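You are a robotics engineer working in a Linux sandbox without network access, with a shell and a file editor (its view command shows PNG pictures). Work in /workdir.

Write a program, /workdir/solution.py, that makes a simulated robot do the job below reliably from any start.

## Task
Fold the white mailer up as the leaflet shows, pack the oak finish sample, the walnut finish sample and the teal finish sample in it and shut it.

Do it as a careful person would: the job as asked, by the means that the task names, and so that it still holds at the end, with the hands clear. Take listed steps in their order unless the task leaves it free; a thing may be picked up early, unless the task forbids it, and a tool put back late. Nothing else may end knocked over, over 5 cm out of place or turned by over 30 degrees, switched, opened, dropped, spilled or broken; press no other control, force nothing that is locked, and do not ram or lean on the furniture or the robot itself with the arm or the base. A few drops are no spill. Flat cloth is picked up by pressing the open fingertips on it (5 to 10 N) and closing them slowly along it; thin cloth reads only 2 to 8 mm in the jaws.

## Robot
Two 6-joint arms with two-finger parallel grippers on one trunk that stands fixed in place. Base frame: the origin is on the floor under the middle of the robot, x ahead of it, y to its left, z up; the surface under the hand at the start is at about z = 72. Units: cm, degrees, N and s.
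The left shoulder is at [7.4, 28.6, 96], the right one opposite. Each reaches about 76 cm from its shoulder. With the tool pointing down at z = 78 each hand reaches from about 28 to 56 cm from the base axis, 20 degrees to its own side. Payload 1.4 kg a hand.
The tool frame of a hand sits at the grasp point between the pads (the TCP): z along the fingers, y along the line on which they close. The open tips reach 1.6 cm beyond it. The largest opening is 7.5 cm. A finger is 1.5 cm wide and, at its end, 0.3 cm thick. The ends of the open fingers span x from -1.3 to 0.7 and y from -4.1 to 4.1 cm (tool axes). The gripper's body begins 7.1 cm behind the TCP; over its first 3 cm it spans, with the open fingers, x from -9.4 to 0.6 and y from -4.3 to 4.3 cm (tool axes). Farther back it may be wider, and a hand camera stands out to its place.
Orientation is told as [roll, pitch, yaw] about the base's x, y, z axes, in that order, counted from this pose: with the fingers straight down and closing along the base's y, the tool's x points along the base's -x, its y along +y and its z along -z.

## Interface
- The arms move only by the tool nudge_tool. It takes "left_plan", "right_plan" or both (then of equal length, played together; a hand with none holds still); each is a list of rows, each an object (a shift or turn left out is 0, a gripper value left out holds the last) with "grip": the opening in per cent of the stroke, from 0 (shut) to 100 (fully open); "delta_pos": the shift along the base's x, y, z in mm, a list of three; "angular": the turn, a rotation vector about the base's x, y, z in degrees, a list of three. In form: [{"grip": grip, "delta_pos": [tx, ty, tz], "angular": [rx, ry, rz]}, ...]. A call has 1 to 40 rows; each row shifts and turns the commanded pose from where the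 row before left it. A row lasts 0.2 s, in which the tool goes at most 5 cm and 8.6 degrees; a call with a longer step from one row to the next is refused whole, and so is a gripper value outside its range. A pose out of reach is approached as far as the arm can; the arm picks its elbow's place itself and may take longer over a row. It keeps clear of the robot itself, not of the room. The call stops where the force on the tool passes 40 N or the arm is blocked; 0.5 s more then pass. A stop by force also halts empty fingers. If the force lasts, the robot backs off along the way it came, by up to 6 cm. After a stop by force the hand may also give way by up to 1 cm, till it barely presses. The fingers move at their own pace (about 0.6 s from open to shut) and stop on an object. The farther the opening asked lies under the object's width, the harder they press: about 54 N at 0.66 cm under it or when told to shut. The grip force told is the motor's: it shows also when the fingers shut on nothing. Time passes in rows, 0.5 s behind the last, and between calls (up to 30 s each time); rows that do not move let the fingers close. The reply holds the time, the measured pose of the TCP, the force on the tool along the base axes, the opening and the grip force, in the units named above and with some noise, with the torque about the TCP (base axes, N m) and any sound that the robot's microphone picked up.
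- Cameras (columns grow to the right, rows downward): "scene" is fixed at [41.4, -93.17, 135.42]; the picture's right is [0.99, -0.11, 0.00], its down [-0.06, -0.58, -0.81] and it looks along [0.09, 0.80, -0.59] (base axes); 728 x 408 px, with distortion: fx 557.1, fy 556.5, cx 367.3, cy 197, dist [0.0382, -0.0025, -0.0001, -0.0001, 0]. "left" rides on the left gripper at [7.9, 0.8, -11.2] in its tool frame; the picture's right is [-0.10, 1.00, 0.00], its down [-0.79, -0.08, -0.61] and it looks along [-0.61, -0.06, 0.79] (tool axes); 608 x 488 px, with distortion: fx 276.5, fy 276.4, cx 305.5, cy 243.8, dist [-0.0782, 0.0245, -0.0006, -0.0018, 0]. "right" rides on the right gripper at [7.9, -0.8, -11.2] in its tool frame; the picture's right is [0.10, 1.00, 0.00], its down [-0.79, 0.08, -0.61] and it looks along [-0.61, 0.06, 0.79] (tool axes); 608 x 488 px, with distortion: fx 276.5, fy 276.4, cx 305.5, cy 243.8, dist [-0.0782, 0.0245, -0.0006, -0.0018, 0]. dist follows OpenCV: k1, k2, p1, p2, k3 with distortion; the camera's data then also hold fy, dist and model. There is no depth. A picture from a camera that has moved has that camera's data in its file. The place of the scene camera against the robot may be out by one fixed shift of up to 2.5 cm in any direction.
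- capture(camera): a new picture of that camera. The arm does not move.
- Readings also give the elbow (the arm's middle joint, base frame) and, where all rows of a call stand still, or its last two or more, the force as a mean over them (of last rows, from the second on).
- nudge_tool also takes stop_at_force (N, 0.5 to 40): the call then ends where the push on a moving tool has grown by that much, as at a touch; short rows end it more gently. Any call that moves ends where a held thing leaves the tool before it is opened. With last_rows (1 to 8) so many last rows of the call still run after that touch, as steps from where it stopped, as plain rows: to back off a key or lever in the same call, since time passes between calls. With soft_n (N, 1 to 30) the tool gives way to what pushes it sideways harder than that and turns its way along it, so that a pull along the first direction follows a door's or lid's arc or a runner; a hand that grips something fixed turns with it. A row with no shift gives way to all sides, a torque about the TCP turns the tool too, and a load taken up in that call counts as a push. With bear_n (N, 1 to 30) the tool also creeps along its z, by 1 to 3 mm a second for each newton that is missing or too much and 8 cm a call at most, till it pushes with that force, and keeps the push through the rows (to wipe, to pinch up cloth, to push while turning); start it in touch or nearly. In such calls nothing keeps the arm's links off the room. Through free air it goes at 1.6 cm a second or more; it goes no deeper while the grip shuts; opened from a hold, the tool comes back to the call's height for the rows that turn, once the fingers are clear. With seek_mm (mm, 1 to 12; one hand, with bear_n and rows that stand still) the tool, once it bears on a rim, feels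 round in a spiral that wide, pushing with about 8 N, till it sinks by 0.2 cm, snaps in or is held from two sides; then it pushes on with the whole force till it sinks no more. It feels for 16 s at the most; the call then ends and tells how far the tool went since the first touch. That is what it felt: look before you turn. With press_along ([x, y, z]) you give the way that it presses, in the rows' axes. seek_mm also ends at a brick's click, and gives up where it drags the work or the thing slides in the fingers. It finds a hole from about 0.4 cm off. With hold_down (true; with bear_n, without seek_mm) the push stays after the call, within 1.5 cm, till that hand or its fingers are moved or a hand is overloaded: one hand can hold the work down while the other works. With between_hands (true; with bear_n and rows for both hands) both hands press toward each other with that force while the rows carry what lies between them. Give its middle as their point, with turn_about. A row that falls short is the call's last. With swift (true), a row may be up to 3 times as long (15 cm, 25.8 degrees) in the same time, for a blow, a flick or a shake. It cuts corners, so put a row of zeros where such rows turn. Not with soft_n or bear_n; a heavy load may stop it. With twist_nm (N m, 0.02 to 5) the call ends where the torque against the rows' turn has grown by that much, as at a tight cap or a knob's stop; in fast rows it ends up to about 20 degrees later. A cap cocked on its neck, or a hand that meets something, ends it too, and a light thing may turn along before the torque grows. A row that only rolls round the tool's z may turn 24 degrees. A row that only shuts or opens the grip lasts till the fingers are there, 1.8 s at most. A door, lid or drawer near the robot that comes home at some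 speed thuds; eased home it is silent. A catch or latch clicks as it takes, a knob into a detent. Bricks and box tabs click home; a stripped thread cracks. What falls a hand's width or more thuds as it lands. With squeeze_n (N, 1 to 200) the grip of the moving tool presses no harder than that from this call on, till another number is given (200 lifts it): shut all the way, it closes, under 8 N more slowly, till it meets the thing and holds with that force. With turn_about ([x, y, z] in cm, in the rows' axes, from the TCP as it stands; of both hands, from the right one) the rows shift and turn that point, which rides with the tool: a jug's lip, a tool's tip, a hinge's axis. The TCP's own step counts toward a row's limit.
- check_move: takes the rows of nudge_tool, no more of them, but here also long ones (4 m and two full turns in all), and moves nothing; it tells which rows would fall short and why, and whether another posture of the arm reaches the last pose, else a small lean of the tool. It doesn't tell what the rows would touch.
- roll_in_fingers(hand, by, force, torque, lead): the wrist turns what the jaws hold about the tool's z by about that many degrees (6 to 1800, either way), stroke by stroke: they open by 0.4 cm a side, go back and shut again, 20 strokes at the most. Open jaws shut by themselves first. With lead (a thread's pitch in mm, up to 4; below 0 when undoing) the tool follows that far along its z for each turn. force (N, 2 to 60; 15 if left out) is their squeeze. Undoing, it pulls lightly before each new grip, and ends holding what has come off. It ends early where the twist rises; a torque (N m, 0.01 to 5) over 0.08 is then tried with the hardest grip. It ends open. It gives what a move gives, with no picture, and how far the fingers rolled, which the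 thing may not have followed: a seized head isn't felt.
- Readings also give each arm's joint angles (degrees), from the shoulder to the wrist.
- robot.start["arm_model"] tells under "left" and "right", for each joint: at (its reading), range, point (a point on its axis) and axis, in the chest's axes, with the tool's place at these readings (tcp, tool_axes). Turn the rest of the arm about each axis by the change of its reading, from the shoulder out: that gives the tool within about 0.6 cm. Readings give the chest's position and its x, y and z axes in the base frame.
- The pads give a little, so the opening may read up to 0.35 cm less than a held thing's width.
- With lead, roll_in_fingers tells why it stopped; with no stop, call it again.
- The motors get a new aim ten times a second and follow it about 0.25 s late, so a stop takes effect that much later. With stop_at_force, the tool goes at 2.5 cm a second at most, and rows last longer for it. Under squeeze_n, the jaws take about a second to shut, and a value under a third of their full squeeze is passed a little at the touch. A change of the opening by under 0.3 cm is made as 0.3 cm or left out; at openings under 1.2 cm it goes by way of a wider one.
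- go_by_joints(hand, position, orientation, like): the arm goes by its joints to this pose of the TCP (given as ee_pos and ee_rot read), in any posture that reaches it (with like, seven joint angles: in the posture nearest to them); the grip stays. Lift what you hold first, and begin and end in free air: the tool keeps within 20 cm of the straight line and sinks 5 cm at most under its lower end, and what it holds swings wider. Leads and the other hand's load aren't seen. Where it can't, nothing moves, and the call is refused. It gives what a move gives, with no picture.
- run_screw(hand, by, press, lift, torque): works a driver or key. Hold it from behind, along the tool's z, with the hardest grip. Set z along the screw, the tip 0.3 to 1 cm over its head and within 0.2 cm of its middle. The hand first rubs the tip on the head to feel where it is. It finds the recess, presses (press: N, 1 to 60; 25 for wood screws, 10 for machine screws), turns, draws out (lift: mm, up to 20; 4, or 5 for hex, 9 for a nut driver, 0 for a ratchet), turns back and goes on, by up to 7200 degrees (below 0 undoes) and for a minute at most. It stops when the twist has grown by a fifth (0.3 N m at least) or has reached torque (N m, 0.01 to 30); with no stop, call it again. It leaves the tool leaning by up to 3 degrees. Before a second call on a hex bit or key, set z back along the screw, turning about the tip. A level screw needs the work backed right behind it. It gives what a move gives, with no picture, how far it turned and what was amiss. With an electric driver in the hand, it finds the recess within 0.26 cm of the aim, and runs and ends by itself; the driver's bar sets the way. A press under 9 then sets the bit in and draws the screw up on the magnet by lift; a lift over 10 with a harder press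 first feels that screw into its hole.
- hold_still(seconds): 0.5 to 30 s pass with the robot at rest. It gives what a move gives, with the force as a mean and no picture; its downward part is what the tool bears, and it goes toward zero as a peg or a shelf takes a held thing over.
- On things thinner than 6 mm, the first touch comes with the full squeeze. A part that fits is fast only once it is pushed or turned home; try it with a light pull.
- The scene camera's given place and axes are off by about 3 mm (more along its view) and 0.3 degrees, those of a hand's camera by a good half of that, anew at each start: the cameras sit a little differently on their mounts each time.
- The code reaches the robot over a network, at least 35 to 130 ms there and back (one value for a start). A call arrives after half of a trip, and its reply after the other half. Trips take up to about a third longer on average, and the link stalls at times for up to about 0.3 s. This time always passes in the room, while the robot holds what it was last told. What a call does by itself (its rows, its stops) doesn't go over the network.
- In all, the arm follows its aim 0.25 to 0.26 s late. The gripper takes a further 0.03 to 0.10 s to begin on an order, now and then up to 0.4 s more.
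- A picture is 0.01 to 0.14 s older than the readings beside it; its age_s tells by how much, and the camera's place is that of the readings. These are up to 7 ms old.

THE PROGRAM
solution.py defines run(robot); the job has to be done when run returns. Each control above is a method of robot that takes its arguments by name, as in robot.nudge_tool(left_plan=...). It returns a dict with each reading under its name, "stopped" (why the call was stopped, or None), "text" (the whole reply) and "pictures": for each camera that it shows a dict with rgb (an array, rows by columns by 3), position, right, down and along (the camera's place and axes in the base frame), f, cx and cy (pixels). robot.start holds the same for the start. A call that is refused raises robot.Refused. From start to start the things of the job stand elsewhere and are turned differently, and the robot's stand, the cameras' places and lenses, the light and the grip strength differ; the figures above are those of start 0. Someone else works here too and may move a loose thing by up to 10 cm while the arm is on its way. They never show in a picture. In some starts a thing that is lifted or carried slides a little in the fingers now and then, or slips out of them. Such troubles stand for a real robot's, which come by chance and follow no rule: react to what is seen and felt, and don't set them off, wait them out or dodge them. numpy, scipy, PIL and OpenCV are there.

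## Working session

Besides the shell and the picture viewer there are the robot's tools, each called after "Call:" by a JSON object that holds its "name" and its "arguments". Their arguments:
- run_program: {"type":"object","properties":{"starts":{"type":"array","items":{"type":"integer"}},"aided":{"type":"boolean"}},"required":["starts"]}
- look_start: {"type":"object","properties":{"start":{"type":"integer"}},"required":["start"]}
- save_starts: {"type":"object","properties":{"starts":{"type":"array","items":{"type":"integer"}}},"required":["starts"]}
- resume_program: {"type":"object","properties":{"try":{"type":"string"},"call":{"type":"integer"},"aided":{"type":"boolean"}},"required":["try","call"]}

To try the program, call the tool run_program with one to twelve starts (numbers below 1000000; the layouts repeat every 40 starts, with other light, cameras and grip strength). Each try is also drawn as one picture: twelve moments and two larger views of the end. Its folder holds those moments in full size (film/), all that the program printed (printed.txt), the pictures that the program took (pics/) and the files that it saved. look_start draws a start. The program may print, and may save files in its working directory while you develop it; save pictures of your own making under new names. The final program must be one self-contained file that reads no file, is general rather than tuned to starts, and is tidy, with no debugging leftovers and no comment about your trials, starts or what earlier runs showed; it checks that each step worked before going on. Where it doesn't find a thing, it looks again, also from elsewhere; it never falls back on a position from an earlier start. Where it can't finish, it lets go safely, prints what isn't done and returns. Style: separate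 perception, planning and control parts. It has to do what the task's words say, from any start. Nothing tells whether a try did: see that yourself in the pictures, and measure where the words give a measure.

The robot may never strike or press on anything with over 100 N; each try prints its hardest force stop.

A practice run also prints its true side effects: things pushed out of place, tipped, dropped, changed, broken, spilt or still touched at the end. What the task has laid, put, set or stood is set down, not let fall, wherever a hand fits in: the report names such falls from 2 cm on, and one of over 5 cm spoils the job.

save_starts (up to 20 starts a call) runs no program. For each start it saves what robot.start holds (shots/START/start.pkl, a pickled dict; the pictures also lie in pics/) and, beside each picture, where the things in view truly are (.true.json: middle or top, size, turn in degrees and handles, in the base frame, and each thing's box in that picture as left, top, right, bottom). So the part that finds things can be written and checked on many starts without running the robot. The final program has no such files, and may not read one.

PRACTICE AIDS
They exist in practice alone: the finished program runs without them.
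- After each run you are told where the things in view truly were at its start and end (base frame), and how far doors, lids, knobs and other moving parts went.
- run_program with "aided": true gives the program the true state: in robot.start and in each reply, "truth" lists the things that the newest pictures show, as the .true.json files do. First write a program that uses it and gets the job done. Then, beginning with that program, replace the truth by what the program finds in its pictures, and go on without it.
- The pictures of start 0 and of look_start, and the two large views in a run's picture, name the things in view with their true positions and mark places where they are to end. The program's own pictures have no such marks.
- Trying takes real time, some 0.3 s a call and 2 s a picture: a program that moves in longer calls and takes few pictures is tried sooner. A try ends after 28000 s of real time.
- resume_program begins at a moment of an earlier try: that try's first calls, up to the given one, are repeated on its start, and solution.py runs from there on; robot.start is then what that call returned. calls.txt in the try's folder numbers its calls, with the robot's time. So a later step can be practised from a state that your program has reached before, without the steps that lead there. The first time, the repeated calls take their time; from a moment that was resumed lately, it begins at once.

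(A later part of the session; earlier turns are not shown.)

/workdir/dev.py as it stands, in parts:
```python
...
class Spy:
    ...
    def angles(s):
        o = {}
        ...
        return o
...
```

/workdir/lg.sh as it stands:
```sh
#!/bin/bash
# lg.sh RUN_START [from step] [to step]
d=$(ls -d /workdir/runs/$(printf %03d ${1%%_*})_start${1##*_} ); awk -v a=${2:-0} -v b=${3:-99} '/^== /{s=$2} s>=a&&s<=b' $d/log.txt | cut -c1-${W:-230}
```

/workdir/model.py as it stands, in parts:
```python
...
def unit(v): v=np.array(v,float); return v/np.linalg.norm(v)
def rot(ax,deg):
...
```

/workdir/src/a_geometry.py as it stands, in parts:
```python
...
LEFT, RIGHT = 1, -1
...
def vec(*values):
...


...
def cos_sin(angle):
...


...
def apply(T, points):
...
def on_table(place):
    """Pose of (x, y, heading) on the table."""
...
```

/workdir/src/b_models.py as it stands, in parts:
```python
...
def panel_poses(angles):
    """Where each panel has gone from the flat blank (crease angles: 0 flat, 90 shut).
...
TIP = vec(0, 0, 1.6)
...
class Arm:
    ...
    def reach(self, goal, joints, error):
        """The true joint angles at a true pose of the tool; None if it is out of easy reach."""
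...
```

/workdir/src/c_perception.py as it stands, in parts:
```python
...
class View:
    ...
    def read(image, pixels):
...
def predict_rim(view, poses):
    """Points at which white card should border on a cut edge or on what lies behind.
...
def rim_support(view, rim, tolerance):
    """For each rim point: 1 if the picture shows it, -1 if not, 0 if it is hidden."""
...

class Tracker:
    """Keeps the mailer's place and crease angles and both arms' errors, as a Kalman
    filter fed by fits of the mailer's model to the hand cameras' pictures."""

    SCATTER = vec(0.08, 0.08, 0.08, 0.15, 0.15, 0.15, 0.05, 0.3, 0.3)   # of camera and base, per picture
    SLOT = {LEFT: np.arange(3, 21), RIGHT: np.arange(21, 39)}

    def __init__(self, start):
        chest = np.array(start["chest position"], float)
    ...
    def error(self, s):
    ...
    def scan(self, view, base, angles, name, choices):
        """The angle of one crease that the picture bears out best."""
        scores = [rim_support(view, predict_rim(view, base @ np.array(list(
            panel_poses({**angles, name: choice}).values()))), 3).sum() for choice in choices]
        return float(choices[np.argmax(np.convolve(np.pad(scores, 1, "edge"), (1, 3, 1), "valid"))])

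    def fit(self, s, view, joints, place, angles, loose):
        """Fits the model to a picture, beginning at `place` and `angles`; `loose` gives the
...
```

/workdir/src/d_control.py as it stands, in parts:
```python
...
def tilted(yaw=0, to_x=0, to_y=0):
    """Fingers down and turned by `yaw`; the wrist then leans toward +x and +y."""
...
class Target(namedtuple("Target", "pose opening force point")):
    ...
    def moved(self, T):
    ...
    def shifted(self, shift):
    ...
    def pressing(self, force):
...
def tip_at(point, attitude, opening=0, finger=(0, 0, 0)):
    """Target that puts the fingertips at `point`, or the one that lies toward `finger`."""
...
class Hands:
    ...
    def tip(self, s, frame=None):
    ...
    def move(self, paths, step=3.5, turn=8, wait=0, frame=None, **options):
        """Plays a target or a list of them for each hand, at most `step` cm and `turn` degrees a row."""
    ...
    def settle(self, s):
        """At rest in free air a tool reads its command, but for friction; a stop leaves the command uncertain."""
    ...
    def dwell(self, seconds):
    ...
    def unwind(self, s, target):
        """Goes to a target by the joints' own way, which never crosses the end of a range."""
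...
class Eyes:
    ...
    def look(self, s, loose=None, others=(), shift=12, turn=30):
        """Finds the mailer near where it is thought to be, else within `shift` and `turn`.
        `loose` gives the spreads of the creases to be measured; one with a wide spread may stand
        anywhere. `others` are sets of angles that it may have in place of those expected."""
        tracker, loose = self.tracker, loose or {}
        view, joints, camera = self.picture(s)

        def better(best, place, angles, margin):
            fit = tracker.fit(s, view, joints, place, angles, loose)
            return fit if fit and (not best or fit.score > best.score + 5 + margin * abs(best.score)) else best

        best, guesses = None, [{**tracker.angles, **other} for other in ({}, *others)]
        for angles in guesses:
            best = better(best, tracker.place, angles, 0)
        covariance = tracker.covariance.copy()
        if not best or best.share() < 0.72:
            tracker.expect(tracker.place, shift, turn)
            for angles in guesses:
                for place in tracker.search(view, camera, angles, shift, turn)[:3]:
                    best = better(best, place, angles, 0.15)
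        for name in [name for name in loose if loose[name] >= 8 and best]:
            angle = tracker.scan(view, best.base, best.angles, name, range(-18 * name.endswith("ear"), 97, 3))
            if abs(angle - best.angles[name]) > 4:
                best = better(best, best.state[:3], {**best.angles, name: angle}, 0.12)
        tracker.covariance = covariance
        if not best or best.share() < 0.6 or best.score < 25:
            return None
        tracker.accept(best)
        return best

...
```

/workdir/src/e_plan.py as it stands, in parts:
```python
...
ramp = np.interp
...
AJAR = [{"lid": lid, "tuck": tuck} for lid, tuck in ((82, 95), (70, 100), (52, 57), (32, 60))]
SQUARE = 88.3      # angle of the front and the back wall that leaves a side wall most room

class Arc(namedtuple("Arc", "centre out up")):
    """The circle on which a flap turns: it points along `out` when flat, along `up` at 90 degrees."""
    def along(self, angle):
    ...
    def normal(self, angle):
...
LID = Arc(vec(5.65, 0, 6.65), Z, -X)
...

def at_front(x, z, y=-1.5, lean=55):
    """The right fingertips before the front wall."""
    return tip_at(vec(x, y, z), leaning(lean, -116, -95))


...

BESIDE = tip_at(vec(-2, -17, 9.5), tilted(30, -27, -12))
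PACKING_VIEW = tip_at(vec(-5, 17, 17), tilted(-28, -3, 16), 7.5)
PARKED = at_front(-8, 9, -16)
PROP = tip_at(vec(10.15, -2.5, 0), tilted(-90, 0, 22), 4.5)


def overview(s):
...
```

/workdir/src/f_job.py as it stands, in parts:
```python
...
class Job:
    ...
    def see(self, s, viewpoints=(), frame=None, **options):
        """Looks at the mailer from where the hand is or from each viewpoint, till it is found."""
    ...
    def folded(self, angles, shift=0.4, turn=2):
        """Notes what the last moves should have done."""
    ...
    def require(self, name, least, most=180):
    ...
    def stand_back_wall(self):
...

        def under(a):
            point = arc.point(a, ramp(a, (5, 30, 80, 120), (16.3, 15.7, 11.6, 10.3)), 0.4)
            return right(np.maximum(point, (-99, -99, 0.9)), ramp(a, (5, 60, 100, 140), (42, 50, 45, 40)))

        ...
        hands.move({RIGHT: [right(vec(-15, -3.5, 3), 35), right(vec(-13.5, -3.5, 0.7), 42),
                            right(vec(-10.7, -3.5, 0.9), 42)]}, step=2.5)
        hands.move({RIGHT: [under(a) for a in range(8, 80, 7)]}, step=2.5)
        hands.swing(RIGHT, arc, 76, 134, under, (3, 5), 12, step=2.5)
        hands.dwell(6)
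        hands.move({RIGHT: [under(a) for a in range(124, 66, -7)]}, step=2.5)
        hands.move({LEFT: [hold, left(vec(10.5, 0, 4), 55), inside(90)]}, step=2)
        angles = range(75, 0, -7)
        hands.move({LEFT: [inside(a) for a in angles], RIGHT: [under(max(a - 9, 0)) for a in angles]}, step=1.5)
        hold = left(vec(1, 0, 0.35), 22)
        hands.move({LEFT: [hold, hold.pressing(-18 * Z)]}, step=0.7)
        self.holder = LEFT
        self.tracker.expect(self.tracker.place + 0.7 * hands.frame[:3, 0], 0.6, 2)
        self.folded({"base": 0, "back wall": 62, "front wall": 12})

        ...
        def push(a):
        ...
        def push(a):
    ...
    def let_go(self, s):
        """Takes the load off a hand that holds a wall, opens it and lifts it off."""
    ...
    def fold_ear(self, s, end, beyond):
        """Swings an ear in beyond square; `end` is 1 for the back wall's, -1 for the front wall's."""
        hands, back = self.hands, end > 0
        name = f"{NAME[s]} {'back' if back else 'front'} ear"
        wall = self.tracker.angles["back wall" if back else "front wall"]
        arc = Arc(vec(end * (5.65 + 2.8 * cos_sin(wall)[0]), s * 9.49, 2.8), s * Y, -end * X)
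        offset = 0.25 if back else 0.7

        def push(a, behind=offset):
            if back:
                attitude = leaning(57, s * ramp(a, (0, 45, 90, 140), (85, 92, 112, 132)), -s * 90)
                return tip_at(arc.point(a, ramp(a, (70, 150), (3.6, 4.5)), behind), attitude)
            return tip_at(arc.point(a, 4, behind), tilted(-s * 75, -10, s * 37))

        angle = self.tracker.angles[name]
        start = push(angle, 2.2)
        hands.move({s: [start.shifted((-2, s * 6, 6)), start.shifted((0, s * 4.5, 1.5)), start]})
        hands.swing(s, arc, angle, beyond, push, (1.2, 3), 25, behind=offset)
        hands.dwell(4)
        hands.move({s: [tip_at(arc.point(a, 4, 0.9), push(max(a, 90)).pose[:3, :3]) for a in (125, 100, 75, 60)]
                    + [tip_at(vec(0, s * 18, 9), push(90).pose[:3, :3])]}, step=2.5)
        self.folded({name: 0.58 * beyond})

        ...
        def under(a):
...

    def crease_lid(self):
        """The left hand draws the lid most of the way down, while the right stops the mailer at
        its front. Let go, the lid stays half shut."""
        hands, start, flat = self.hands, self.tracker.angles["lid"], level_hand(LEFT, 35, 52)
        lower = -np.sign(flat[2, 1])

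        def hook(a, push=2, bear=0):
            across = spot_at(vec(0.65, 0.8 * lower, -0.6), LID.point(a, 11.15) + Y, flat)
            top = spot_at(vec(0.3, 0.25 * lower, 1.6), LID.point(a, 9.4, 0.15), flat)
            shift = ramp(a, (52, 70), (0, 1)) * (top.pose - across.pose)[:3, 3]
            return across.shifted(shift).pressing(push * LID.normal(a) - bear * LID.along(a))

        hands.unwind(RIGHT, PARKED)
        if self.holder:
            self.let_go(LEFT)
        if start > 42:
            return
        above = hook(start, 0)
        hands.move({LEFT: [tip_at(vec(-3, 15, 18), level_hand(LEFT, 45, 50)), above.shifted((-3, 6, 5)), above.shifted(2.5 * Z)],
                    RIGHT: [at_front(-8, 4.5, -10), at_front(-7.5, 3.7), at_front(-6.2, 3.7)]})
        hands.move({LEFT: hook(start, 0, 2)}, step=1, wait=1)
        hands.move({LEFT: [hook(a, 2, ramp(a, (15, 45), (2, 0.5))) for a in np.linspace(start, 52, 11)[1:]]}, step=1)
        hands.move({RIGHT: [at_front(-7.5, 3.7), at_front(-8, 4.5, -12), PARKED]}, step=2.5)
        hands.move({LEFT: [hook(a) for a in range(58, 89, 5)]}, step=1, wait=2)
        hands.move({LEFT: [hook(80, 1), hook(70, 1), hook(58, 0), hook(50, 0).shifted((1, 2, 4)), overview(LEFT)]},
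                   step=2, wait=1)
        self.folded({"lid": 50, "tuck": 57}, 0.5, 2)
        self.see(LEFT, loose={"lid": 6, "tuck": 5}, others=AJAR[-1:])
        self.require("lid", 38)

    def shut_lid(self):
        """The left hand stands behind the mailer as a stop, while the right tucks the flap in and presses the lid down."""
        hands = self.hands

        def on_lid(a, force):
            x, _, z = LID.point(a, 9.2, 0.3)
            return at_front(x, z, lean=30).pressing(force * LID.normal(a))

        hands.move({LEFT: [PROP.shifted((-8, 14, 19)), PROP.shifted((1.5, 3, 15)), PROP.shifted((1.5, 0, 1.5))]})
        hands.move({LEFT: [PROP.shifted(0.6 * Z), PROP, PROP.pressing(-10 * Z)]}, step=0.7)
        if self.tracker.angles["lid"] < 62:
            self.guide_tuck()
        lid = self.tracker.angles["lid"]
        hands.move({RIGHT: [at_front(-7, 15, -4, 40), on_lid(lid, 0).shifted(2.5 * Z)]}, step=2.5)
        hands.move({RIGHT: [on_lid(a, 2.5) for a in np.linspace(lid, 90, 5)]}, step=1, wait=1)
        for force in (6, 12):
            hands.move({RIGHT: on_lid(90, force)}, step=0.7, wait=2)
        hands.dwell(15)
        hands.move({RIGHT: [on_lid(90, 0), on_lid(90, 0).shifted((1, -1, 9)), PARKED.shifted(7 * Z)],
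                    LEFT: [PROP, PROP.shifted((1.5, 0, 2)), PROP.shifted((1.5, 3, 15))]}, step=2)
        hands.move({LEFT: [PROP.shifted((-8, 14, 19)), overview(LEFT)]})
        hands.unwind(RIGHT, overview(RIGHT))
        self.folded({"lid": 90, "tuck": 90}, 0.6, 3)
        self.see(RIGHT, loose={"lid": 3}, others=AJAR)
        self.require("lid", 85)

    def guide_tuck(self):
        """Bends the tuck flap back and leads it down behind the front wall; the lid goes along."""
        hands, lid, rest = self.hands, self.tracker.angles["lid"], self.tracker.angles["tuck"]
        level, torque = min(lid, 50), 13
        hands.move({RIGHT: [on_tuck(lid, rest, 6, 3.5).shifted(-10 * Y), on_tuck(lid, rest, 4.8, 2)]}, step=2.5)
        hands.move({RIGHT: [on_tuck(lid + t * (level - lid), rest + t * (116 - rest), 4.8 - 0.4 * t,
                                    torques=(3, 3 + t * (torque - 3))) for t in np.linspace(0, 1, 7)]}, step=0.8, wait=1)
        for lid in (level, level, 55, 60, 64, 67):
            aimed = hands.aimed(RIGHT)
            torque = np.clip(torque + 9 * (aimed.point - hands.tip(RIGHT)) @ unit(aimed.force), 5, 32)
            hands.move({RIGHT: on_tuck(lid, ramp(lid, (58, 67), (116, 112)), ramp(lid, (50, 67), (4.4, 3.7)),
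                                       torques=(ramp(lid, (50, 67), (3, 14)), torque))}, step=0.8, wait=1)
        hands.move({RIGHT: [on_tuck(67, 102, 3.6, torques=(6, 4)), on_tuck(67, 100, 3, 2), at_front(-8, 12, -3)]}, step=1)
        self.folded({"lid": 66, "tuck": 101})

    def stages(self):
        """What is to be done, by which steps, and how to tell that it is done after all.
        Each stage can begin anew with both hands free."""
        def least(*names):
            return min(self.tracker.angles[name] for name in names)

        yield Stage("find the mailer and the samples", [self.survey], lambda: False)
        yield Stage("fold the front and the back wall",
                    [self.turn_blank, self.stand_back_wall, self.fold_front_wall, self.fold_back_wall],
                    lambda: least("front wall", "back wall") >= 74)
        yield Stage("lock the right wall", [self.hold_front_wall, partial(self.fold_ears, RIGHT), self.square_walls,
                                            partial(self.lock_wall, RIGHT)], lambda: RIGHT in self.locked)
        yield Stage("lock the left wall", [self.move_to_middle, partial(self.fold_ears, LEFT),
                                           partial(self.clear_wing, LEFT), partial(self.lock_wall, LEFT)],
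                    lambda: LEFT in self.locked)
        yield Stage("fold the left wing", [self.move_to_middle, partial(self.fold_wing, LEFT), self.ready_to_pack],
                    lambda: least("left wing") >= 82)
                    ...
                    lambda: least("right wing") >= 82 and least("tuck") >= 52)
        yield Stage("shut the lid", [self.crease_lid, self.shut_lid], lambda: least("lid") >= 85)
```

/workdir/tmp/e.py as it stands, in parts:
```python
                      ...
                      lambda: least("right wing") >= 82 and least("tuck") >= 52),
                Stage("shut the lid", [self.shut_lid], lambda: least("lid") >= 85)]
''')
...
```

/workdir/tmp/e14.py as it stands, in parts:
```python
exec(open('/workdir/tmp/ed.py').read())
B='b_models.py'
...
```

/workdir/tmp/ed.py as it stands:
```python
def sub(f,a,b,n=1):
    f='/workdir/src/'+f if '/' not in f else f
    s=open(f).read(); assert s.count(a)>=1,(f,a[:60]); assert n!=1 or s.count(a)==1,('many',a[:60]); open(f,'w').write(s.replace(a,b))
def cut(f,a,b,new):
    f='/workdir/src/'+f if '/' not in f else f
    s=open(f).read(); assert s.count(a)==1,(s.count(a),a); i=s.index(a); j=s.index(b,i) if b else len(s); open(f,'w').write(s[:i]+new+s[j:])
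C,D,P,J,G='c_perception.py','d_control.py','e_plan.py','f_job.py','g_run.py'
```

```bash
cd /workdir && sed -n 1,100p src/b_models.py; cat tmp/t5.py tmp/sp.py
```

```text
# ---------------------------------------------------------------- models of the mailer and the samples

CARD = 0.3


class Panel:
    """A convex piece of the blank. Its crease lies `reach` from the middle of the base,
    square to `out`, the way in which the panel points while the blank is flat."""

    def __init__(self, parent, out, reach, outline):
        self.parent, self.out, self.reach = parent, np.asarray(out, float), reach
        self.outline = corners = np.array(outline, float)
        sides = np.roll(corners, -1, 0) - corners
        lengths = np.linalg.norm(sides, axis=1)
        normals = np.c_[sides[:, 1], -sides[:, 0], np.zeros(len(sides))] / lengths[:, None]
        normals *= np.sign(((corners - corners.mean(0)) * normals[:, :2]).sum(1))[:, None]
        self.normals = np.vstack([Z, -Z, normals])
        self.offsets = np.r_[CARD, 0, (normals[:, :2] * corners).sum(1)]
        self.white = np.arange(len(self.normals)) < 2
        self.rim = np.array([[*(corner + side * t / length), z, *(side / length), 0]
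                             for corner, side, length in zip(corners, sides, lengths)
                             for t in np.arange(0.3 + (length - 0.6) % 0.7 / 2, length - 0.29, 0.7)
                             for z in (0, CARD)])
        self.axis = np.cross(self.out, Z)

    def mark_crease(self, out, reach):
        """Creases are white like the faces; cut edges are brown."""
        self.white |= (self.normals @ out > 0.999) & (abs(self.offsets - reach) < 0.01)


def make_panels():
    def rect(x0, x1, y0, y1):
        return [(x0, y0), (x1, y0), (x1, y1), (x0, y1)]

    tuck = [(23.12, 8.35), (26.9, 8.35), (28.15, 7.8), (28.75, 7.0), (28.97, 6.1)]
    ear = [(11.87, 9.49), (11.7, 12.3), (10.28, 14.8), (6.4, 14.8), (5.95, 14.5), (5.9, 9.49)]
    inner = [(-5.33, 17.0), (5.33, 17.0), (5.08, 23.36), (-5.08, 23.36)]
    wing = [(22.48, 8.75), (20.45, 14.37), (17.05, 14.37), (15.33, 13.27), (14.0, 12.1),
            (12.82, 10.55), (12.42, 8.75)]
    panels = {"base": Panel(None, -X, -5.65, rect(-5.65, 5.65, -9.83, 9.83)),
              "front wall": Panel("base", -X, 5.65, rect(-12.13, -5.65, -9.49, 9.49)),
              "back wall": Panel(None, X, 5.65, rect(5.65, 12.12, -9.49, 9.49)),
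              "lid": Panel("back wall", X, 12.12, rect(12.12, 23.12, -8.75, 8.75)),
              "tuck": Panel("lid", X, 23.12, tuck + [(x, -y) for x, y in tuck[::-1]])}
    for s, side in NAME.items():
        for name, parent, reach, outline in (
                ("front ear", "front wall", 9.49, [(-x, y) for x, y in ear]),
                ("back ear", "back wall", 9.49, ear),
                ("outer wall", "base", 9.83, rect(-5.79, 5.79, 9.83, 16.33)),
                ("wall top", f"{side} outer wall", 16.33, rect(-5.35, 5.35, 16.33, 17.0)),
                ("inner wall", f"{side} wall top", 17.0, inner),
                ("wing", "lid", 8.75, wing)):
            panels[f"{side} {name}"] = Panel(parent, s * Y, reach, [(x, s * y) for x, y in outline])
    for panel in panels.values():
        panel.mark_crease(-panel.out, -panel.reach)
        if panel.parent:
            panels[panel.parent].mark_crease(panel.out, panel.reach)
    return panels


PANELS = make_panels()


def panel_poses(angles):
    """Where each panel has gone from the flat blank (crease angles: 0 flat, 90 shut).
    The base and the back wall both turn about the crease between them, against the table."""
    poses = {}
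    for name, panel in PANELS.items():
        crease = panel.out * panel.reach + CARD / 2 * Z
        poses[name] = poses.get(panel.parent, WORLD) @ about(crease, rot(panel.axis, angles[name]))
    return poses


SAMPLES = ("oak", "walnut", "teal")
SAMPLE = vec(8.0, 5.2, 1.6)
LABEL, LABEL_OFFSET = vec(5.0, 1.45), 1.17
BOARD = 1.4


# ---------------------------------------------------------------- model of an arm

TIP = vec(0, 0, 1.6)


def block(xs, ys, zs):
    return np.array([(x, y, z) for x in xs for y in ys for z in zs], float)


def hand_shapes(opening):
    """Convex parts of a gripper, in the tool's frame."""
    fingers = [np.vstack([block((front, 0.65), (s * opening / 2, s * (opening / 2 + thick)), [z])
                          for z, front, thick in ((1.6, -0.6, 0.25), (-3.5, -5.2, 1.45), (-6.9, -6.5, 2.35))])
               for s in (1, -1)]
    return fingers + [block((-9.6, 0.6), (-4.6, 4.6), (-6.3, -10)), block((-7.4, -1.3), (-3, 3), (-10, -25))]


class Arm:
    """Kinematics of one arm, as its motors read it and as it truly stands.

    `error` holds what sets the two apart: six joint offsets, the shift and tilt of the
exec(open('/workdir/tmp/t1.py').read())
def relook(run,i,loose=None,others=None,verbose=True):
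    P,tr=load(run);p=P[i];p['angles'].setdefault('base',0.);V,cam=setup(tr,p)
    E=Eyes(None,tr,None);E.picture=lambda s:(V,p['joints'],cam)
    fit0=tr.fit
    def fit(s,v,j,place,angles,loose):
        f=fit0(s,v,j,place,angles,loose)
        if verbose and f: print('   from',{short(k):round(angles[k]) for k in loose},'->',{short(k):round(f.angles[k]) for k in loose},'%.2f %d'%(f.share(),f.score))
        return f
    tr.fit=fit
    a,kw=p['args'];kw=dict(kw)
    if others is not None: a=();kw['others']=others
    f=E.look(p['s'],loose or p['loose'],*a,**kw)
    print(run,i,'FAILED' if not f else {short(k):'%.0f/%.0f'%(tr.angles[k],p['true_angles'].get(k,np.nan)) for k in loose or p['loose']});return P,tr,V,f
def short(n): return n if ' ' not in n else ''.join(w[0] for w in n.split())
if __name__=='__main__':
    relook((87,0),17)
    for i in (29,30): relook((87,11),i,{'back wall':8,'right back ear':10,'right front ear':10,'front wall':2,'lid':2,'right wing':3})
    for r,i in (((87,28),22),((87,28),23),((87,33),18),((87,33),19)): relook(r,i,{'base':8,'front wall':3},[{'base':12,'front wall':0}])
import sys,pickle,cv2,numpy as np,glob
# sp.py RUN_START:idx ... -> z.png
ims=[]
for a in sys.argv[1:]:
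    r,i=a.split(':');r,s=r.split('_');P=pickle.load(open(f'/workdir/runs/{int(r):03d}_start{s}/pics.pkl','rb'))
    im=cv2.imdecode(P[int(i)]['png'],1)[...,::-1].copy();cv2.putText(im,a,(5,20),0,.6,(0,0,255),2);ims.append(im)
n=min(len(ims),3 if len(ims)!=4 else 2)
while len(ims)%n: ims.append(0*ims[0])
cv2.imwrite('/workdir/z.png',np.vstack([np.hstack(ims[i:i+n]) for i in range(0,len(ims),n)]))
```

```bash
cd /workdir && for s in 41 52; do echo "--- $s"; W=190 ./lg.sh 89_$s 10 12 | grep "LOOK\|==\|TROUBLE\|fold_ear:1347"; done; for s in 43 76 49 68 45 65 40 41 52; do W=200 ./lg.sh 89_$s 4 5 | grep "LOOK" | tail -1 | sed 's/.*B\[/B[/'; done
```

```text
--- 41
== 10 fold_ears(1,) call 182
337#183 fold_ear:1347 L[8.6 11.9 2.2]l57e[-0.8 0.4 -0.6] lbe=-51 tilt2
355#193 fold_ear:1347 L[-7.8 13.4 3.]l38 tilt2
LOOK 26 left share 0.92 score 136 [41.4 7.6 0.4] B[0.1 -0. 0.1] bw 90/88 lbe -32/? lfe 92/88 fw 90/89 lid -3/-0 lw -3/0
377#206 fold_ear:1347 L[8.7 11.6 2.4]l57e[-0.7 0.2 -0.4] lbe=-59
LOOK 27 left share 0.94 score 142 [41.5 7.4 0.6] B[0.1 0.1 -0.1] bw 89/88 lbe -31/? lfe 90/88 fw 89/89 lid -2/-0 lw -3/0
398#218 fold_ear:1347 L[9.2 11.6 2.7]l57 lbe=-63
LOOK 28 left share 0.95 score 143 [41.4 7.2 0.5] B[0.1 0.1 -0.] bw 89/88 lbe -31/? lfe 89/88 fw 89/89 lid -1/-0 lw -4/0
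!! TROUBLE the left back ear does not stay folded
== 10 RECOVER call 229
LOOK 29 left share 0.96 score 163 [41.5 7.2 0.9] B[0.1 0. -0.4] bw 89/? fw 89/89 lid -1/-0 low -1/? lwt 1/? liw 1/? lfe 88/88 lbe -32/?
LOOK 30 right share 0.94 score 124 [41.5 7.2 0.9] B[0.1 0.1 -0.4] bw 89/? fw 89/89 lid 1/-0 low 0/? lwt 0/? liw 0/? lfe 88/88 lbe -32/?
== 10 fold_ears(1,) call 243
444#244 fold_ear:1347 L[8.9 11.7 2.2]l56e[-0.6 0.3 -0.6] lbe=-61
LOOK 32 left share 0.84 score 121 [41.5 7.5 1.2] B[0. 0.1 -0.2] bw 88/88 lbe 85/? lfe 88/? fw 89/89 lid 0/-0 lw -3/0
== 11 clear_wing(1,) call 255
== 12 lock_wall(1,) call 255
LOOK 33 left share 0.88 score 77 [41.6 7.7 1.2] B[0.1 -0.1 -0.7] lid -1/-0 lw -3/0
--- 52
== 10 fold_ears(1,) call 165
321#166 fold_ear:1347 L[9.3 12.1 2.9]l56e[0. 0.5 0.1] lbe=-57
340#176 fold_ear:1347 L[-7.9 13.5 2.9]l39
LOOK 25 left share 0.93 score 131 [41.4 7.2 0.7] B[0.1 0.1 0.2] bw 90/88 lbe -28/? lfe 89/? fw 88/88 lid -2/0 lw -3/0
363#190 fold_ear:1347 L[8.8 11.9 2.3]l56e[-0.5 0.3 -0.5] lbe=-57
LOOK 26 left share 0.82 score 111 [41.4 7.2 0.4] B[0.1 0.1 -0.1] bw 90/88 lbe 84/? lfe 89/? fw 88/88 lid -2/0 lw -3/0
== 11 clear_wing(1,) call 201
== 12 lock_wall(1,) call 201
LOOK 27 left share 0.83 score 66 [41.7 7.2 -0.4] B[0.2 -0.1 -0.5] lid -3/0 lw -3/?
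B[0.1 -0.1 0.4] bw 88/87 fw 89/90 lid -0/-0
B[0.1 0. -0.1] bw 88/87 fw 89/89 lid -0/-0
B[0.2 -0.1 0.5] bw 86/86 fw 89/89 lid -1/-0
B[0. 0. 0.] bw 84/84 fw 88/88 lid -1/-1
B[-0.1 -0. 0.4] bw 85/85 fw 89/90 lid -1/-0
B[0. -0. 0.2] bw 86/86 fw 89/90 lid -1/-0
B[0.2 -0.1 -0.2] bw 89/88 fw 89/90 lid -0/-0
B[0. 0. -0.1] bw 89/88 fw 88/89 lid -1/-0
B[0. -0. 0.1] bw 88/88 fw 90/89 lid -0/-0
```

```bash
cd /workdir && for d in runs/08[7-9]_start*; do echo -n "$(basename $d): "; grep -A1 "lift_edge:.*R\[-1[34]" $d/log.txt | grep -o "base [0-9-]*" | tr '\n' ' '; echo; done 2>/dev/null | tr '\n' '|' | sed 's/base //g; s/_start/_/g'; echo; grep -n "for force, load, lean, y in" -A1 src_bak_h/f_job.py src_bak_i/f_job.py | cut -c1-200
```

```text
087_0: |087_11: |087_13: |087_17: |087_28: |087_33: |087_5: |087_7: |088_0: 8 |088_11: 3 14 |088_13: 8 |088_17: 2 11 |088_20: 3 12 |088_28: 0 0 0 1 12 |088_3: 3 13 |088_33: 4 13 |088_36: 7 |088_5: 8 |088_7: 4 13 |088_9: 8 |089_40: 2 12 |089_41: 3 13 |089_43: 4 12 |089_45: 4 13 |089_49: 0 0 0 0 0 12 |089_51: 2 13 |089_52: 7 |089_53: 4 14 |089_60: 3 13 |089_65: 8 |089_68: 3 13 |089_76: 8 |
src_bak_i/f_job.py:186:        for force, load, lean, y in ((7.5, 4, 9, -3.5), (8.5, 3, 13, -2.5), (6.5, 5, 7, -4.5), (9, 4, 11, -3),
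src_bak_i/f_job.py-187-                                     (7.5, 2, 15, -4), (8, 5, 9, -3.5), (6, 3, 11, -2.5), (None,) * 4):
```

```bash
cd /workdir && for s in 43 76 49 68 45 65 40 41 52; do W=200 ./lg.sh 89_$s 4 5 | grep "LOOK" | head -2 | grep "lbe" | sed 's/.*B\[/B[/'; done; rm -f z.png; python tmp/sp.py 89_52:25 89_52:26 89_43:27 89_52:44 89_41:49 89_41:50
```

```text
B[0.1 -0. 0.4] bw 93/93 fw 79/79 lid -1/-0 lbe -28/-28 rbe -28/-28
B[0. -0.1 0.] bw 91/92 fw 82/83 lid -0/-0 lbe -24/-24 rbe -25/-24
B[0.2 -0. 0.4] bw 92/93 fw 78/78 lid -0/-0 lbe -28/-28 rbe -29/-28
B[0. 0. -0.3] bw 92/93 fw 79/79 lid -0/-0 lbe -27/-27 rbe -27/-27
B[0.1 0.1 -0.1] bw 89/89 fw 82/82 lid -0/0 lbe -18/-18 rbe -19/-18
B[0. -0. -0.2] bw 94/94 fw 74/74 lid -0/-0 lbe -32/-32 rbe -32/-32
B[-0. 0.1 0.3] bw 92/92 fw 78/78 lid -0/-0 lbe -27/-27 rbe -27/-27
B[-0. -0.1 -0.3] bw 93/93 fw 78/77 lid -1/-0 lbe -29/-29 rbe -29/-29
B[0.1 0.1 -0.] bw 93/93 fw 77/77 lid -1/-0 lbe -29/-29 rbe -29/-29
```

View /workdir/z.png

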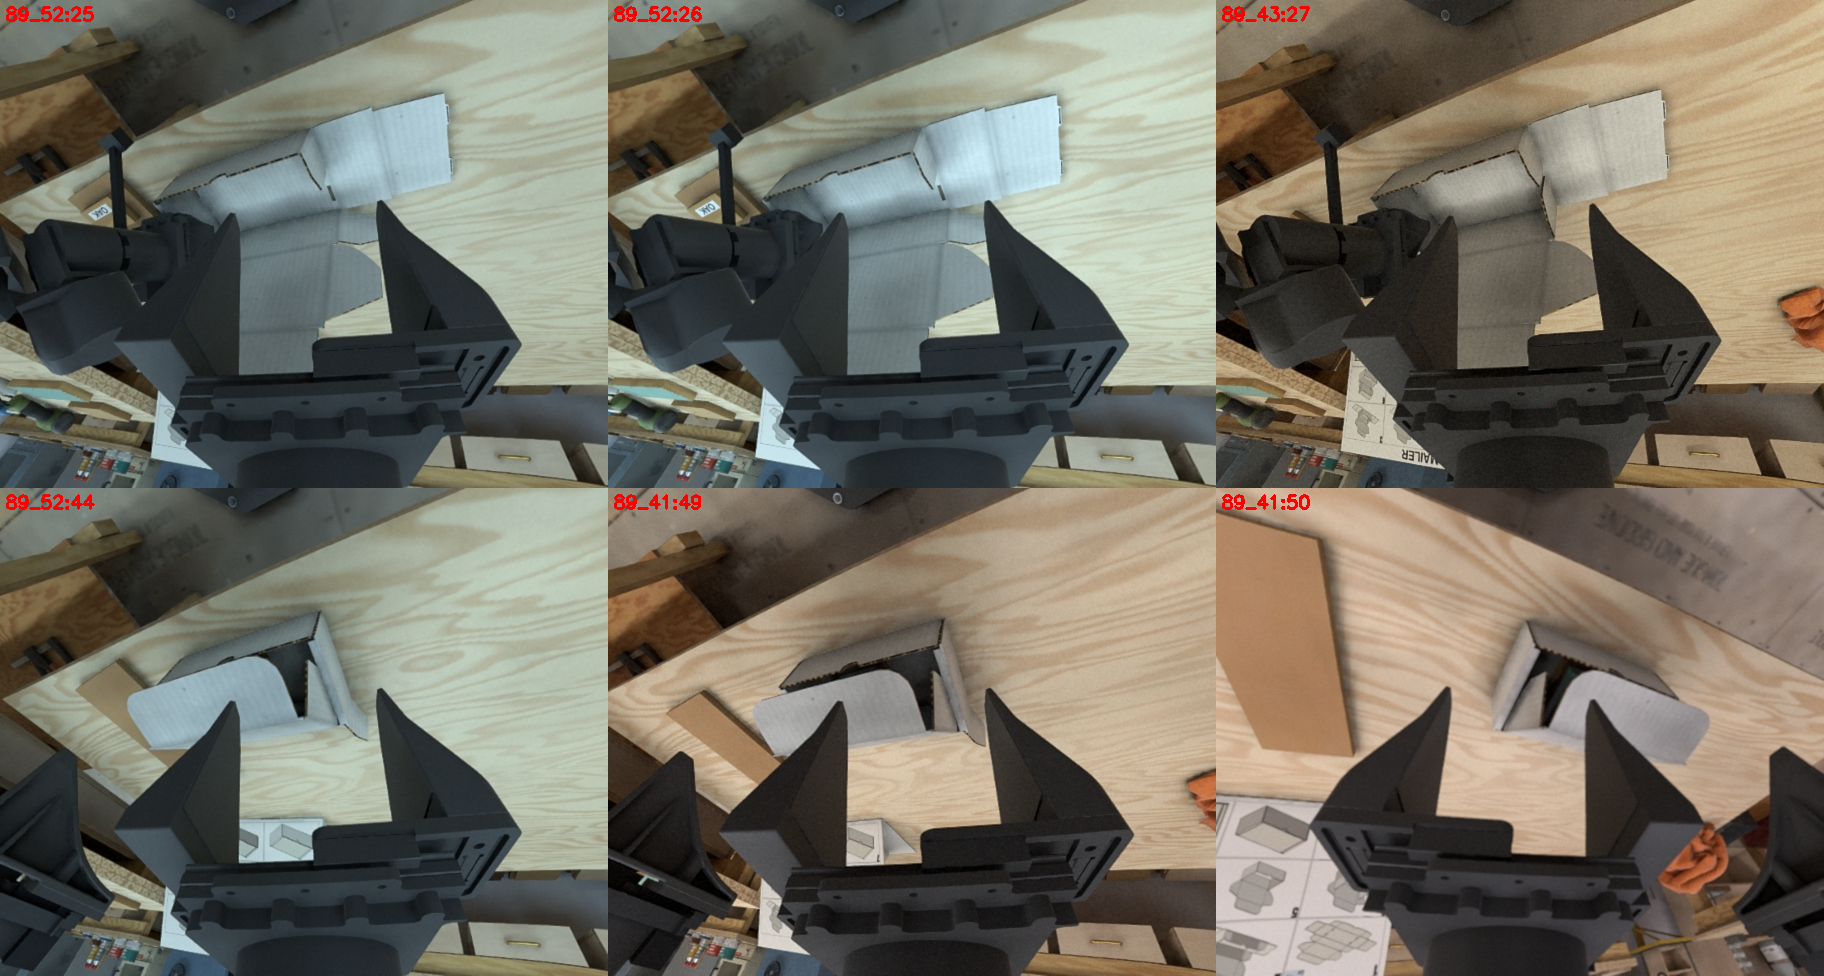

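```bash
cd /workdir && cp -r src src_bak_j
cat > tmp/e15.py <<'E'
exec(open('tmp/ed.py').read())
cut(J,'    def crease_lid(self):','    def stages(self):','''    def shut_lid(self):
        hands = self.hands
        if self.holder:
            self.let_go(LEFT)
        self.folded({}, 0.3, 1.5)
        self.see(LEFT, [[hands.aimed(LEFT).shifted((-1, 4, 7)), SIDE_VIEW]], loose={"lid": 3, "tuck": 3})
        lid = self.tracker.angles["lid"]
        if lid < 62:
            self.pinch_fold(lid, self.tracker.angles["tuck"])
            lid = self.tuck_in(lid)
        else:
            hands.unwind(RIGHT, on_lid(lid, 0).shifted(7 * Z))
            hands.move({RIGHT: on_lid(lid, 0).shifted(1.5 * Z)}, step=2.5)
        hands.move({RIGHT: [on_lid(a, 3.5) for a in np.linspace(lid, 90, 5)]}, step=1, wait=1)
        for force in (8, 14):
            hands.move({RIGHT: on_lid(90, force)}, step=0.7, wait=2)
        hands.dwell(15)
        hands.move({RIGHT: [on_lid(90, 0), on_lid(90, 0).shifted(12 * Z)]}, step=2)
        hands.unwind(RIGHT, overview(RIGHT))
        self.folded({"lid": 90, "tuck": 90}, 1, 4)
        self.see(RIGHT, loose={"lid": 3}, others=AJAR)
        self.require("lid", 85)

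    def pinch_fold(self, lid, rest):
        """One fingertip bends the tuck flap back while the other closes in on the lid."""
        hands, force = self.hands, 4.5
        start = astride(lid, rest)
        hands.unwind(RIGHT, start.shifted(5 * Z).pressing(0))
        hands.settle(RIGHT)
        hands.move({RIGHT: start.shifted(1.5 * Z).pressing(0)}, step=2)
        hands.move({RIGHT: [astride(lid, fold, push) for fold, push in np.linspace((rest, 1.5), (TUCKED, force), 7)]},
                   step=0.8, wait=1)
        for _ in range(2):
            aimed = hands.aimed(RIGHT)
            lag = (apply(aimed.pose, TIP) - hands.tip(RIGHT)) @ LID.along(lid)
            force = np.clip(force - 2.5 * lag, 2, 9)
            hands.move({RIGHT: astride(lid, TUCKED, force)}, step=0.8, wait=1)

    def tuck_in(self, start):
        """Takes the pinched fold down till the flap is behind the front wall, and lets the flap
        go while the lid is still held. Returns the lid's angle."""
        hands = self.hands
        hands.move({RIGHT: [astride(lid, TUCKED, ramp(lid, (30, 55), (4.5, 2.5)), 1.8)
                            for lid in np.linspace(start, 66, 12)[1:]]}, step=1.5, wait=1)
        hands.move({RIGHT: [on_lid(68, 3, 22, 4.9), on_lid(70, 3)]}, step=1, turn=6)
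        self.folded({"lid": 70, "tuck": 100})
        return 70

''')
sub(J,"[self.crease_lid, self.shut_lid]","[self.shut_lid]")
cut(P,'def at_front(','BESIDE =','''def astride(lid, fold, push=0, pull=0):
    """The right jaws across the fold between the lid and the tuck flap, a fingertip on each.
    They push toward the lid's hinge and pull the lid down with these forces."""
    radius, slant = 4.3, 20
    flap = Arc(LID.point(lid, 11), LID.along(lid), LID.normal(lid))
    point = flap.point(fold, radius, 0.15)
    opening = radius * cos_sin(fold)[1] / cos_sin(slant)[0] + ramp(fold, (75, 105), (1.8, 0.3))
    target = tip_at(point, tilted(YAW, slant - lid), opening, -X)
    return target.pressing(push * unit(LID.centre - point) * (pull == 0) + (pull * LID.normal(lid) - push * LID.along(lid)) * (pull > 0))


def on_lid(lid, force, lean=0, opening=7):
    """The rear one of these two fingertips on the lid."""
    return tip_at(LID.point(lid, 7.6, 0.15), tilted(YAW, -lean), opening, X).pressing(force * LID.normal(lid))


''')
sub(P,'''PARKED = at_front(-8, 9, -16)
PROP = tip_at(vec(10.15, -2.5, 0), tilted(-90, 0, 22), 4.5)
''','''SIDE_VIEW = tip_at(vec(-6, 19, 16), tilted(-30, -3, 20), 7.5)
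''')
sub(P,'SQUARE = 88.3','YAW = 90\nTUCKED = 117       # angle at which the tuck flap passes behind the front wall\nSQUARE = 88.3')
# ear
sub(J,"ramp(a, (0, 45, 90, 140), (85, 92, 112, 132))","ramp(a, (-35, 0, 45, 90, 140), (68, 85, 92, 112, 132))")
sub(J,'''        start = push(angle, 2.2)
        hands.move({s: [start.shifted((-2, s * 6, 6)), start.shifted((0, s * 4.5, 1.5)), start]})
''','''        start = push(angle, ramp(angle, (-30, 0), (2.7, 2.2)))
        hands.move({s: [start.shifted((-2, s * 6, 6)), start.shifted(4.5 * arc.along(min(angle, 0)) + 1.5 * Z), start]})
''')
# front wall
sub(J,'''        def under(a):
            point = arc.point(a, ramp(a, (5, 30, 80, 120), (16.3, 15.7, 11.6, 10.3)), 0.4)
''','''        def under(a, deeper=0):
            point = arc.point(a, ramp(a, (5, 30, 80, 120), (16.3, 15.7, 11.6, 10.3)) - deeper, 0.4)
''')
sub(J,"RIGHT: [under(max(a - 9, 0)) for a in angles]","RIGHT: [under(max(a - 9, 0), 1.2) for a in angles]")
# scoring
sub(D,'''            return fit if fit and (not best or fit.score > best.score + 5 + margin * abs(best.score)) else best''',
'''            return fit if fit and (not best or merit(fit.support) > merit(best.support) + 5 + margin * abs(best.score)) else best''')
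sub(D,'range(-18 * name.endswith("ear"), 97, 3)','range(-45 * name.endswith("ear"), 97, 3)')
sub(C,'''        scores = [rim_support(view, predict_rim(view, base @ np.array(list(
            panel_poses({**angles, name: choice}).values()))), 3).sum() for choice in choices]''','''        scores = [merit(rim_support(view, predict_rim(view, base @ np.array(list(
            panel_poses({**angles, name: choice}).values()))), 3)) for choice in choices]''')
sub(C,'''class Tracker:''','''def merit(support):
    """A rim point that is missing says more than one that is there, which it may be by chance."""
    return (support > 0).sum() - 2.5 * (support < 0).sum()


class Tracker:''')
E
python tmp/e15.py && cat > tmp/k2.py <<'E'
import sys,glob,pickle,numpy as np
sys.path.insert(0,'/workdir/tmp')
import model as M; from geo import start
src=''.join(open(f).read() for f in sorted(glob.glob('/workdir/src/[a-z]_*.py')));exec(src)
np.set_printoptions(precision=1,suppress=True,linewidth=200)
tr=Tracker(start(5))
for YAW in (90,-90):
  for place in ((41.5,7,0),(38.5,7,0),(44.5,7,5),(40,15,-5),(38.5,19,0)):
    o=[]
    for t in (astride(0,57).shifted(5*Z),astride(0,117),astride(30,117),astride(66,117),on_lid(70,0),on_lid(90,0)):
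        g=t.moved(on_table(place)).pose;j=tr.arms[RIGHT].reach(g,tr.arms[RIGHT].zero,tr.error(RIGHT))
        o.append('None' if j is None else str(np.round(j).astype(int)))
    print(YAW,place,*o)
print([ (f,round(astride(0,f).opening,2)) for f in (57,75,90,105,117)])
print(tr.arms[RIGHT].limits if hasattr(tr.arms[RIGHT],'limits') else '')
E
python tmp/k2.py; sed -n 100,180p src/b_models.py
```

```text
90 (41.5, 7, 0) None None None [ 65  49  89  20 130 -34] [ 53  67  35  78  89 -37] [ 54  66  43  71  89 -36]
90 (38.5, 7, 0) None None [ 55  60  42  72  98 -36] [ 68  47  92  21 131 -30] [ 56  60  50  71  89 -34] [ 57  60  56  65  89 -33]
90 (44.5, 7, 5) None None None [ 61  48  91  11 126 -44] None None
90 (40, 15, -5) None None None [ 70  73  39  53 133 -21] None None
90 (38.5, 19, 0) None None None None None None
-90 (41.5, 7, 0) None None None None None None
-90 (38.5, 7, 0) None None None None None None
-90 (44.5, 7, 5) None None None None None None
-90 (40, 15, -5) None None None None None None
-90 (38.5, 19, 0) None None None None None None
[(57, np.float64(5.64)), (75, np.float64(6.22)), (90, np.float64(5.63)), (105, np.float64(4.72)), (117, np.float64(4.38))]
[[-148.  173.]
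 [ -88.  118.]
 [   2.  175.]
 [ -88.   88.]
 [   2.  178.]
 [-118.  118.]]
    `error` holds what sets the two apart: six joint offsets, the shift and tilt of the
    arm's foot, and the shift and turn of the hand camera on its mount."""

    JOINTS = [0, 1, 3, 4, 5, 6]
    STIFFNESS = vec(80, 80, 80, 12, 10, 10)         # N m per radian, of the servos
    FLEX = vec(0, 0.03, 0.08, 0.5, 0.3, 0)          # degrees per N m, behind the motors
    MASSES = (1.3, 0.85, 0.46, 0.36, 0.55)          # kg, from the upper arm to the hand
    ERROR = np.r_[np.zeros(10), -0.7, np.zeros(7)]
    SPREAD = vec(0.8, 0.5, 0.5, 2.8, 2.5, 2.5, 1.2, 0.4, 0.3, 0.25, 0.3, 0.05,
                 0.2, 0.2, 0.2, 0.15, 0.15, 0.15)

    def __init__(self, model, chest):
        self.zero = np.array(model["at"])[self.JOINTS]
        self.limits = np.array(model["range"])[self.JOINTS]
        self.points = np.array(model["point"])[self.JOINTS] + chest
        self.axes = [unit(model["axis"][j]) for j in self.JOINTS]
        axes = Rotation.from_matrix(np.array(model["tool_axes"]).T).as_matrix()
        self.tool = pose(axes, np.array(model["tcp"]) + chest)

    def chain(self, joints):
        """Pose of the tool, with a point on each joint's axis and these axes."""
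        T, points, axes = np.eye(4), [], []
        for point, axis, angle in zip(self.points, self.axes, joints - self.zero):
            points.append(apply(T, point))
            axes.append(T[:3, :3] @ axis)
            T = T @ about(point, rot(axis, angle))
        return T @ self.tool, np.array(points), np.array(axes)

    def solve(self, goal, joints):
        for _ in range(30):
            T, points, axes = self.chain(joints)
            miss = np.r_[goal[:3, 3] - T[:3, 3], 0.35 * turn_vector(goal[:3, :3] @ T[:3, :3].T)]
            if np.linalg.norm(miss) < 0.005:
                break
            J = np.vstack([np.cross(axes, T[:3, 3] - points).T, 20 * axes.T])
            step = np.degrees(np.linalg.solve(J.T @ J + 0.5 * np.eye(6), J.T @ miss))
            joints = np.clip(joints + step * min(1, 25 / abs(step).max()), *self.limits.T)
        return joints

    def torques(self, joints, force, point):
        _, points, axes = self.chain(joints)
        return np.cross(axes, point - points) @ force / 100

    def sag(self, joints):
        T, points, axes = self.chain(joints)
        centres = [*(points[1:-1] + points[2:]) / 2, apply(T, (-3, 0, -10))]
        return self.FLEX * sum(-0.0981 * mass * np.cross(axes, centre - points)[:, 2] * (np.arange(6) <= link)
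                               for link, (mass, centre) in enumerate(zip(self.MASSES, centres), 1))

    def foot(self, error):
        middle = pose(p=self.points[0])
        return middle @ small_move(error[6:12]) @ inverse(middle)

    def true_tool(self, joints, error):
        return self.foot(error) @ self.chain(joints + error[:6])[0]

    def reach(self, goal, joints, error):
        """The true joint angles at a true pose of the tool; None if it is out of easy reach."""
        goal = inverse(self.foot(error)) @ goal
        true = self.solve(goal, joints + error[:6])
        easy = true[2] - error[2] > 32 and true[3] - error[3] < 82
        return true if easy and abs(self.chain(true)[0] - goal).max() < 0.02 else None

    def aim(self, goal, force, point, joints, error):
        """The pose to command so that the tool truly stands at `goal` and presses with
        `force` at `point`; also the joint readings there. Where the arm would be stretched
        too far, the wrist leans toward the shoulder."""
        inward = unit(np.cross(Z, self.points[0] - point))
        for lean in range(0, 60, 3):
            true = self.reach(about(point, rot(inward, lean)) @ goal, joints, error)
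            if true is not None:
                break
        else:
            raise Trouble("a pose is out of reach")
        torques = self.torques(true, force, point)
        joints = true - error[:6] - self.sag(true) + self.FLEX * torques
        return self.chain(joints + np.degrees(torques / self.STIFFNESS))[0], joints
```

```bash
cd /workdir && cat > tmp/k2.py <<'E'
import sys,glob,pickle,numpy as np
sys.path.insert(0,'/workdir/tmp')
import model as M; from geo import start
src=''.join(open(f).read() for f in sorted(glob.glob('/workdir/src/[a-z]_*.py')));exec(src)
np.set_printoptions(precision=1,suppress=True,linewidth=200)
tr=Tracker(start(5))
def att(yaw,lean,side): return rot(Y,-lean)@tilted(yaw,0,side)
for s,yaw,side,sl in ((1,-90,0,20),(1,-90,20,20),(1,-90,35,20),(1,-90,25,10),(1,90,25,15),(-1,90,-30,15),(-1,90,-45,15)):
  print(s,yaw,side,sl)
  for place in ((41.5,7,0),(38.5,7,0),(44.5,7,5),(38.5,19,0)):
    o=[]
    for p,lean in (((2.3,0,25),-sl),((1.8,0,15.7),-sl),((-3,0,12),30-sl),((-4.2,0,6.9),66-sl),((-8.5,0,9.3),0),((-9,0,6.8),0)):
        t=tip_at(vec(*p),att(yaw,lean,side),4.5,-X)
        g=t.moved(on_table(place)).pose;j=tr.arms[s].reach(g,tr.arms[s].zero,tr.error(s))
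        o.append('None' if j is None else ','.join(str(int(x)) for x in j))
    print('  ',place,*o,sep=' | ')
E
python tmp/k2.py
```

```text
1 -90 0 20
   | (41.5, 7, 0) | None | None | 40,35,87,49,96,-49 | 54,28,127,-6,125,-45 | 43,35,93,51,89,-46 | 43,37,96,46,89,-46
   | (38.5, 7, 0) | None | None | 43,30,95,47,96,-46 | 58,26,130,-4,127,-41 | 46,31,100,48,89,-43 | 46,33,103,43,89,-43
   | (44.5, 7, 5) | None | None | 38,41,77,54,96,-47 | 51,33,118,-1,126,-43 | 40,41,83,55,89,-44 | 40,43,86,50,89,-44
   | (38.5, 19, 0) | None | None | 28,16,116,39,94,-62 | 42,12,156,-25,118,-57 | 30,17,121,41,89,-59 | 30,20,124,35,89,-59
1 -90 20 20
   | (41.5, 7, 0) | None | None | 33,23,105,32,78,-56 | 46,21,145,-33,104,-57 | 35,24,110,33,73,-52 | 35,27,113,27,73,-52
   | (38.5, 7, 0) | None | None | 36,19,112,29,79,-53 | 51,18,149,-33,108,-54 | 38,20,117,30,74,-49 | 38,22,120,24,74,-49
   | (44.5, 7, 5) | None | None | 31,28,97,34,79,-53 | 44,25,137,-28,106,-55 | 33,29,103,35,74,-49 | 34,31,106,29,74,-48
   | (38.5, 19, 0) | None | None | 17,9,124,31,73,-72 | 28,7,168,-44,90,-70 | 18,10,129,33,70,-70 | 19,13,133,27,70,-69
1 -90 35 20
   | (41.5, 7, 0) | None | 19,55,49,80,50,-66 | 26,19,114,20,63,-59 | 38,21,153,-49,85,-63 | 28,20,120,20,59,-55 | 29,23,123,14,59,-55
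   | (38.5, 7, 0) | None | 20,46,65,72,50,-64 | 29,14,122,17,64,-57 | 42,19,158,-52,88,-61 | 31,15,127,17,60,-53 | 32,18,131,10,60,-52
   | (44.5, 7, 5) | None | None | 25,23,109,20,64,-56 | 37,24,146,-46,88,-61 | 27,24,115,20,60,-51 | 28,26,118,14,61,-51
   | (38.5, 19, 0) | None | 5,43,72,81,53,-83 | 8,8,127,28,56,-80 | 13,11,171,-53,65,-79 | 8,10,133,30,55,-79 | 9,13,137,23,55,-78
1 -90 25 10
   | (41.5, 7, 0) | None | 24,48,58,71,62,-63 | 34,15,119,15,79,-57 | 48,27,153,-58,105,-63 | 33,22,114,29,68,-53 | 33,25,117,23,69,-53
   | (38.5, 7, 0) | None | 25,40,72,65,63,-61 | 37,11,125,13,81,-54 | 53,25,158,-60,110,-60 | 36,18,121,26,69,-50 | 36,20,124,19,69,-50
   | (44.5, 7, 5) | None | 22,55,46,76,63,-59 | 32,20,112,16,81,-54 | 46,29,146,-53,108,-62 | 31,27,107,30,69,-50 | 32,29,110,24,69,-49
   | (38.5, 19, 0) | None | 10,33,82,69,63,-78 | 15,0,136,17,71,-74 | None | 15,9,131,32,65,-73 | 15,12,134,25,65,-72
1 90 25 15
   | (41.5, 7, 0) | None | 14,47,69,71,61,105 | 20,18,123,15,71,110 | 27,29,157,-61,87,107 | 21,22,125,23,66,113 | 21,25,127,17,66,113
   | (38.5, 7, 0) | None | 15,40,82,65,61,107 | 22,13,130,13,72,112 | 31,28,163,-66,90,109 | 23,17,132,20,66,115 | 23,21,135,13,66,115
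   | (44.5, 7, 5) | None | 13,51,62,72,61,110 | 19,22,118,15,73,114 | 28,31,151,-57,91,110 | 20,25,120,23,67,118 | None
   | (38.5, 19, 0) | None | 0,39,84,72,65,88 | -1,10,133,22,64,88 | -2,26,169,-65,63,88 | -1,15,134,30,65,88 | -1,19,137,24,65,88
-1 90 -30 15
   | (41.5, 7, 0) | None | None | 46,33,93,21,79,-44 | 59,35,125,-35,108,-54 | 47,36,93,26,69,-38 | 47,38,96,21,69,-38
   | (38.5, 7, 0) | None | None | 49,29,99,18,80,-41 | 63,33,129,-36,111,-51 | 50,32,100,23,70,-35 | 50,35,103,17,71,-34
   | (44.5, 7, 5) | None | None | 42,38,84,26,74,-51 | 53,36,124,-37,99,-60 | 43,41,84,34,66,-47 | 43,43,88,28,66,-46
   | (38.5, 19, 0) | None | None | 58,51,62,33,85,-34 | 70,49,96,-17,117,-47 | 58,53,63,36,74,-27 | 59,54,67,31,74,-26
-1 90 -45 15
   | (41.5, 7, 0) | None | 31,57,49,56,45,-44 | 41,29,107,1,65,-45 | 53,36,134,-54,90,-59 | 42,31,109,4,58,-36 | 43,34,112,0,58,-36
   | (38.5, 7, 0) | 33,51,38,71,45,-42 | 33,48,65,47,46,-42 | 44,25,113,-1,67,-42 | 57,35,139,-57,94,-57 | 45,27,116,0,60,-34 | 46,31,118,-5,60,-33
   | (44.5, 7, 5) | None | None | 37,34,97,9,60,-52 | 46,38,130,-51,80,-64 | 38,36,99,14,53,-46 | 39,39,102,9,53,-45
   | (38.5, 19, 0) | None | None | 54,42,85,6,74,-34 | 66,46,110,-39,102,-53 | 56,44,88,7,66,-24 | 56,46,90,3,66,-24
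```

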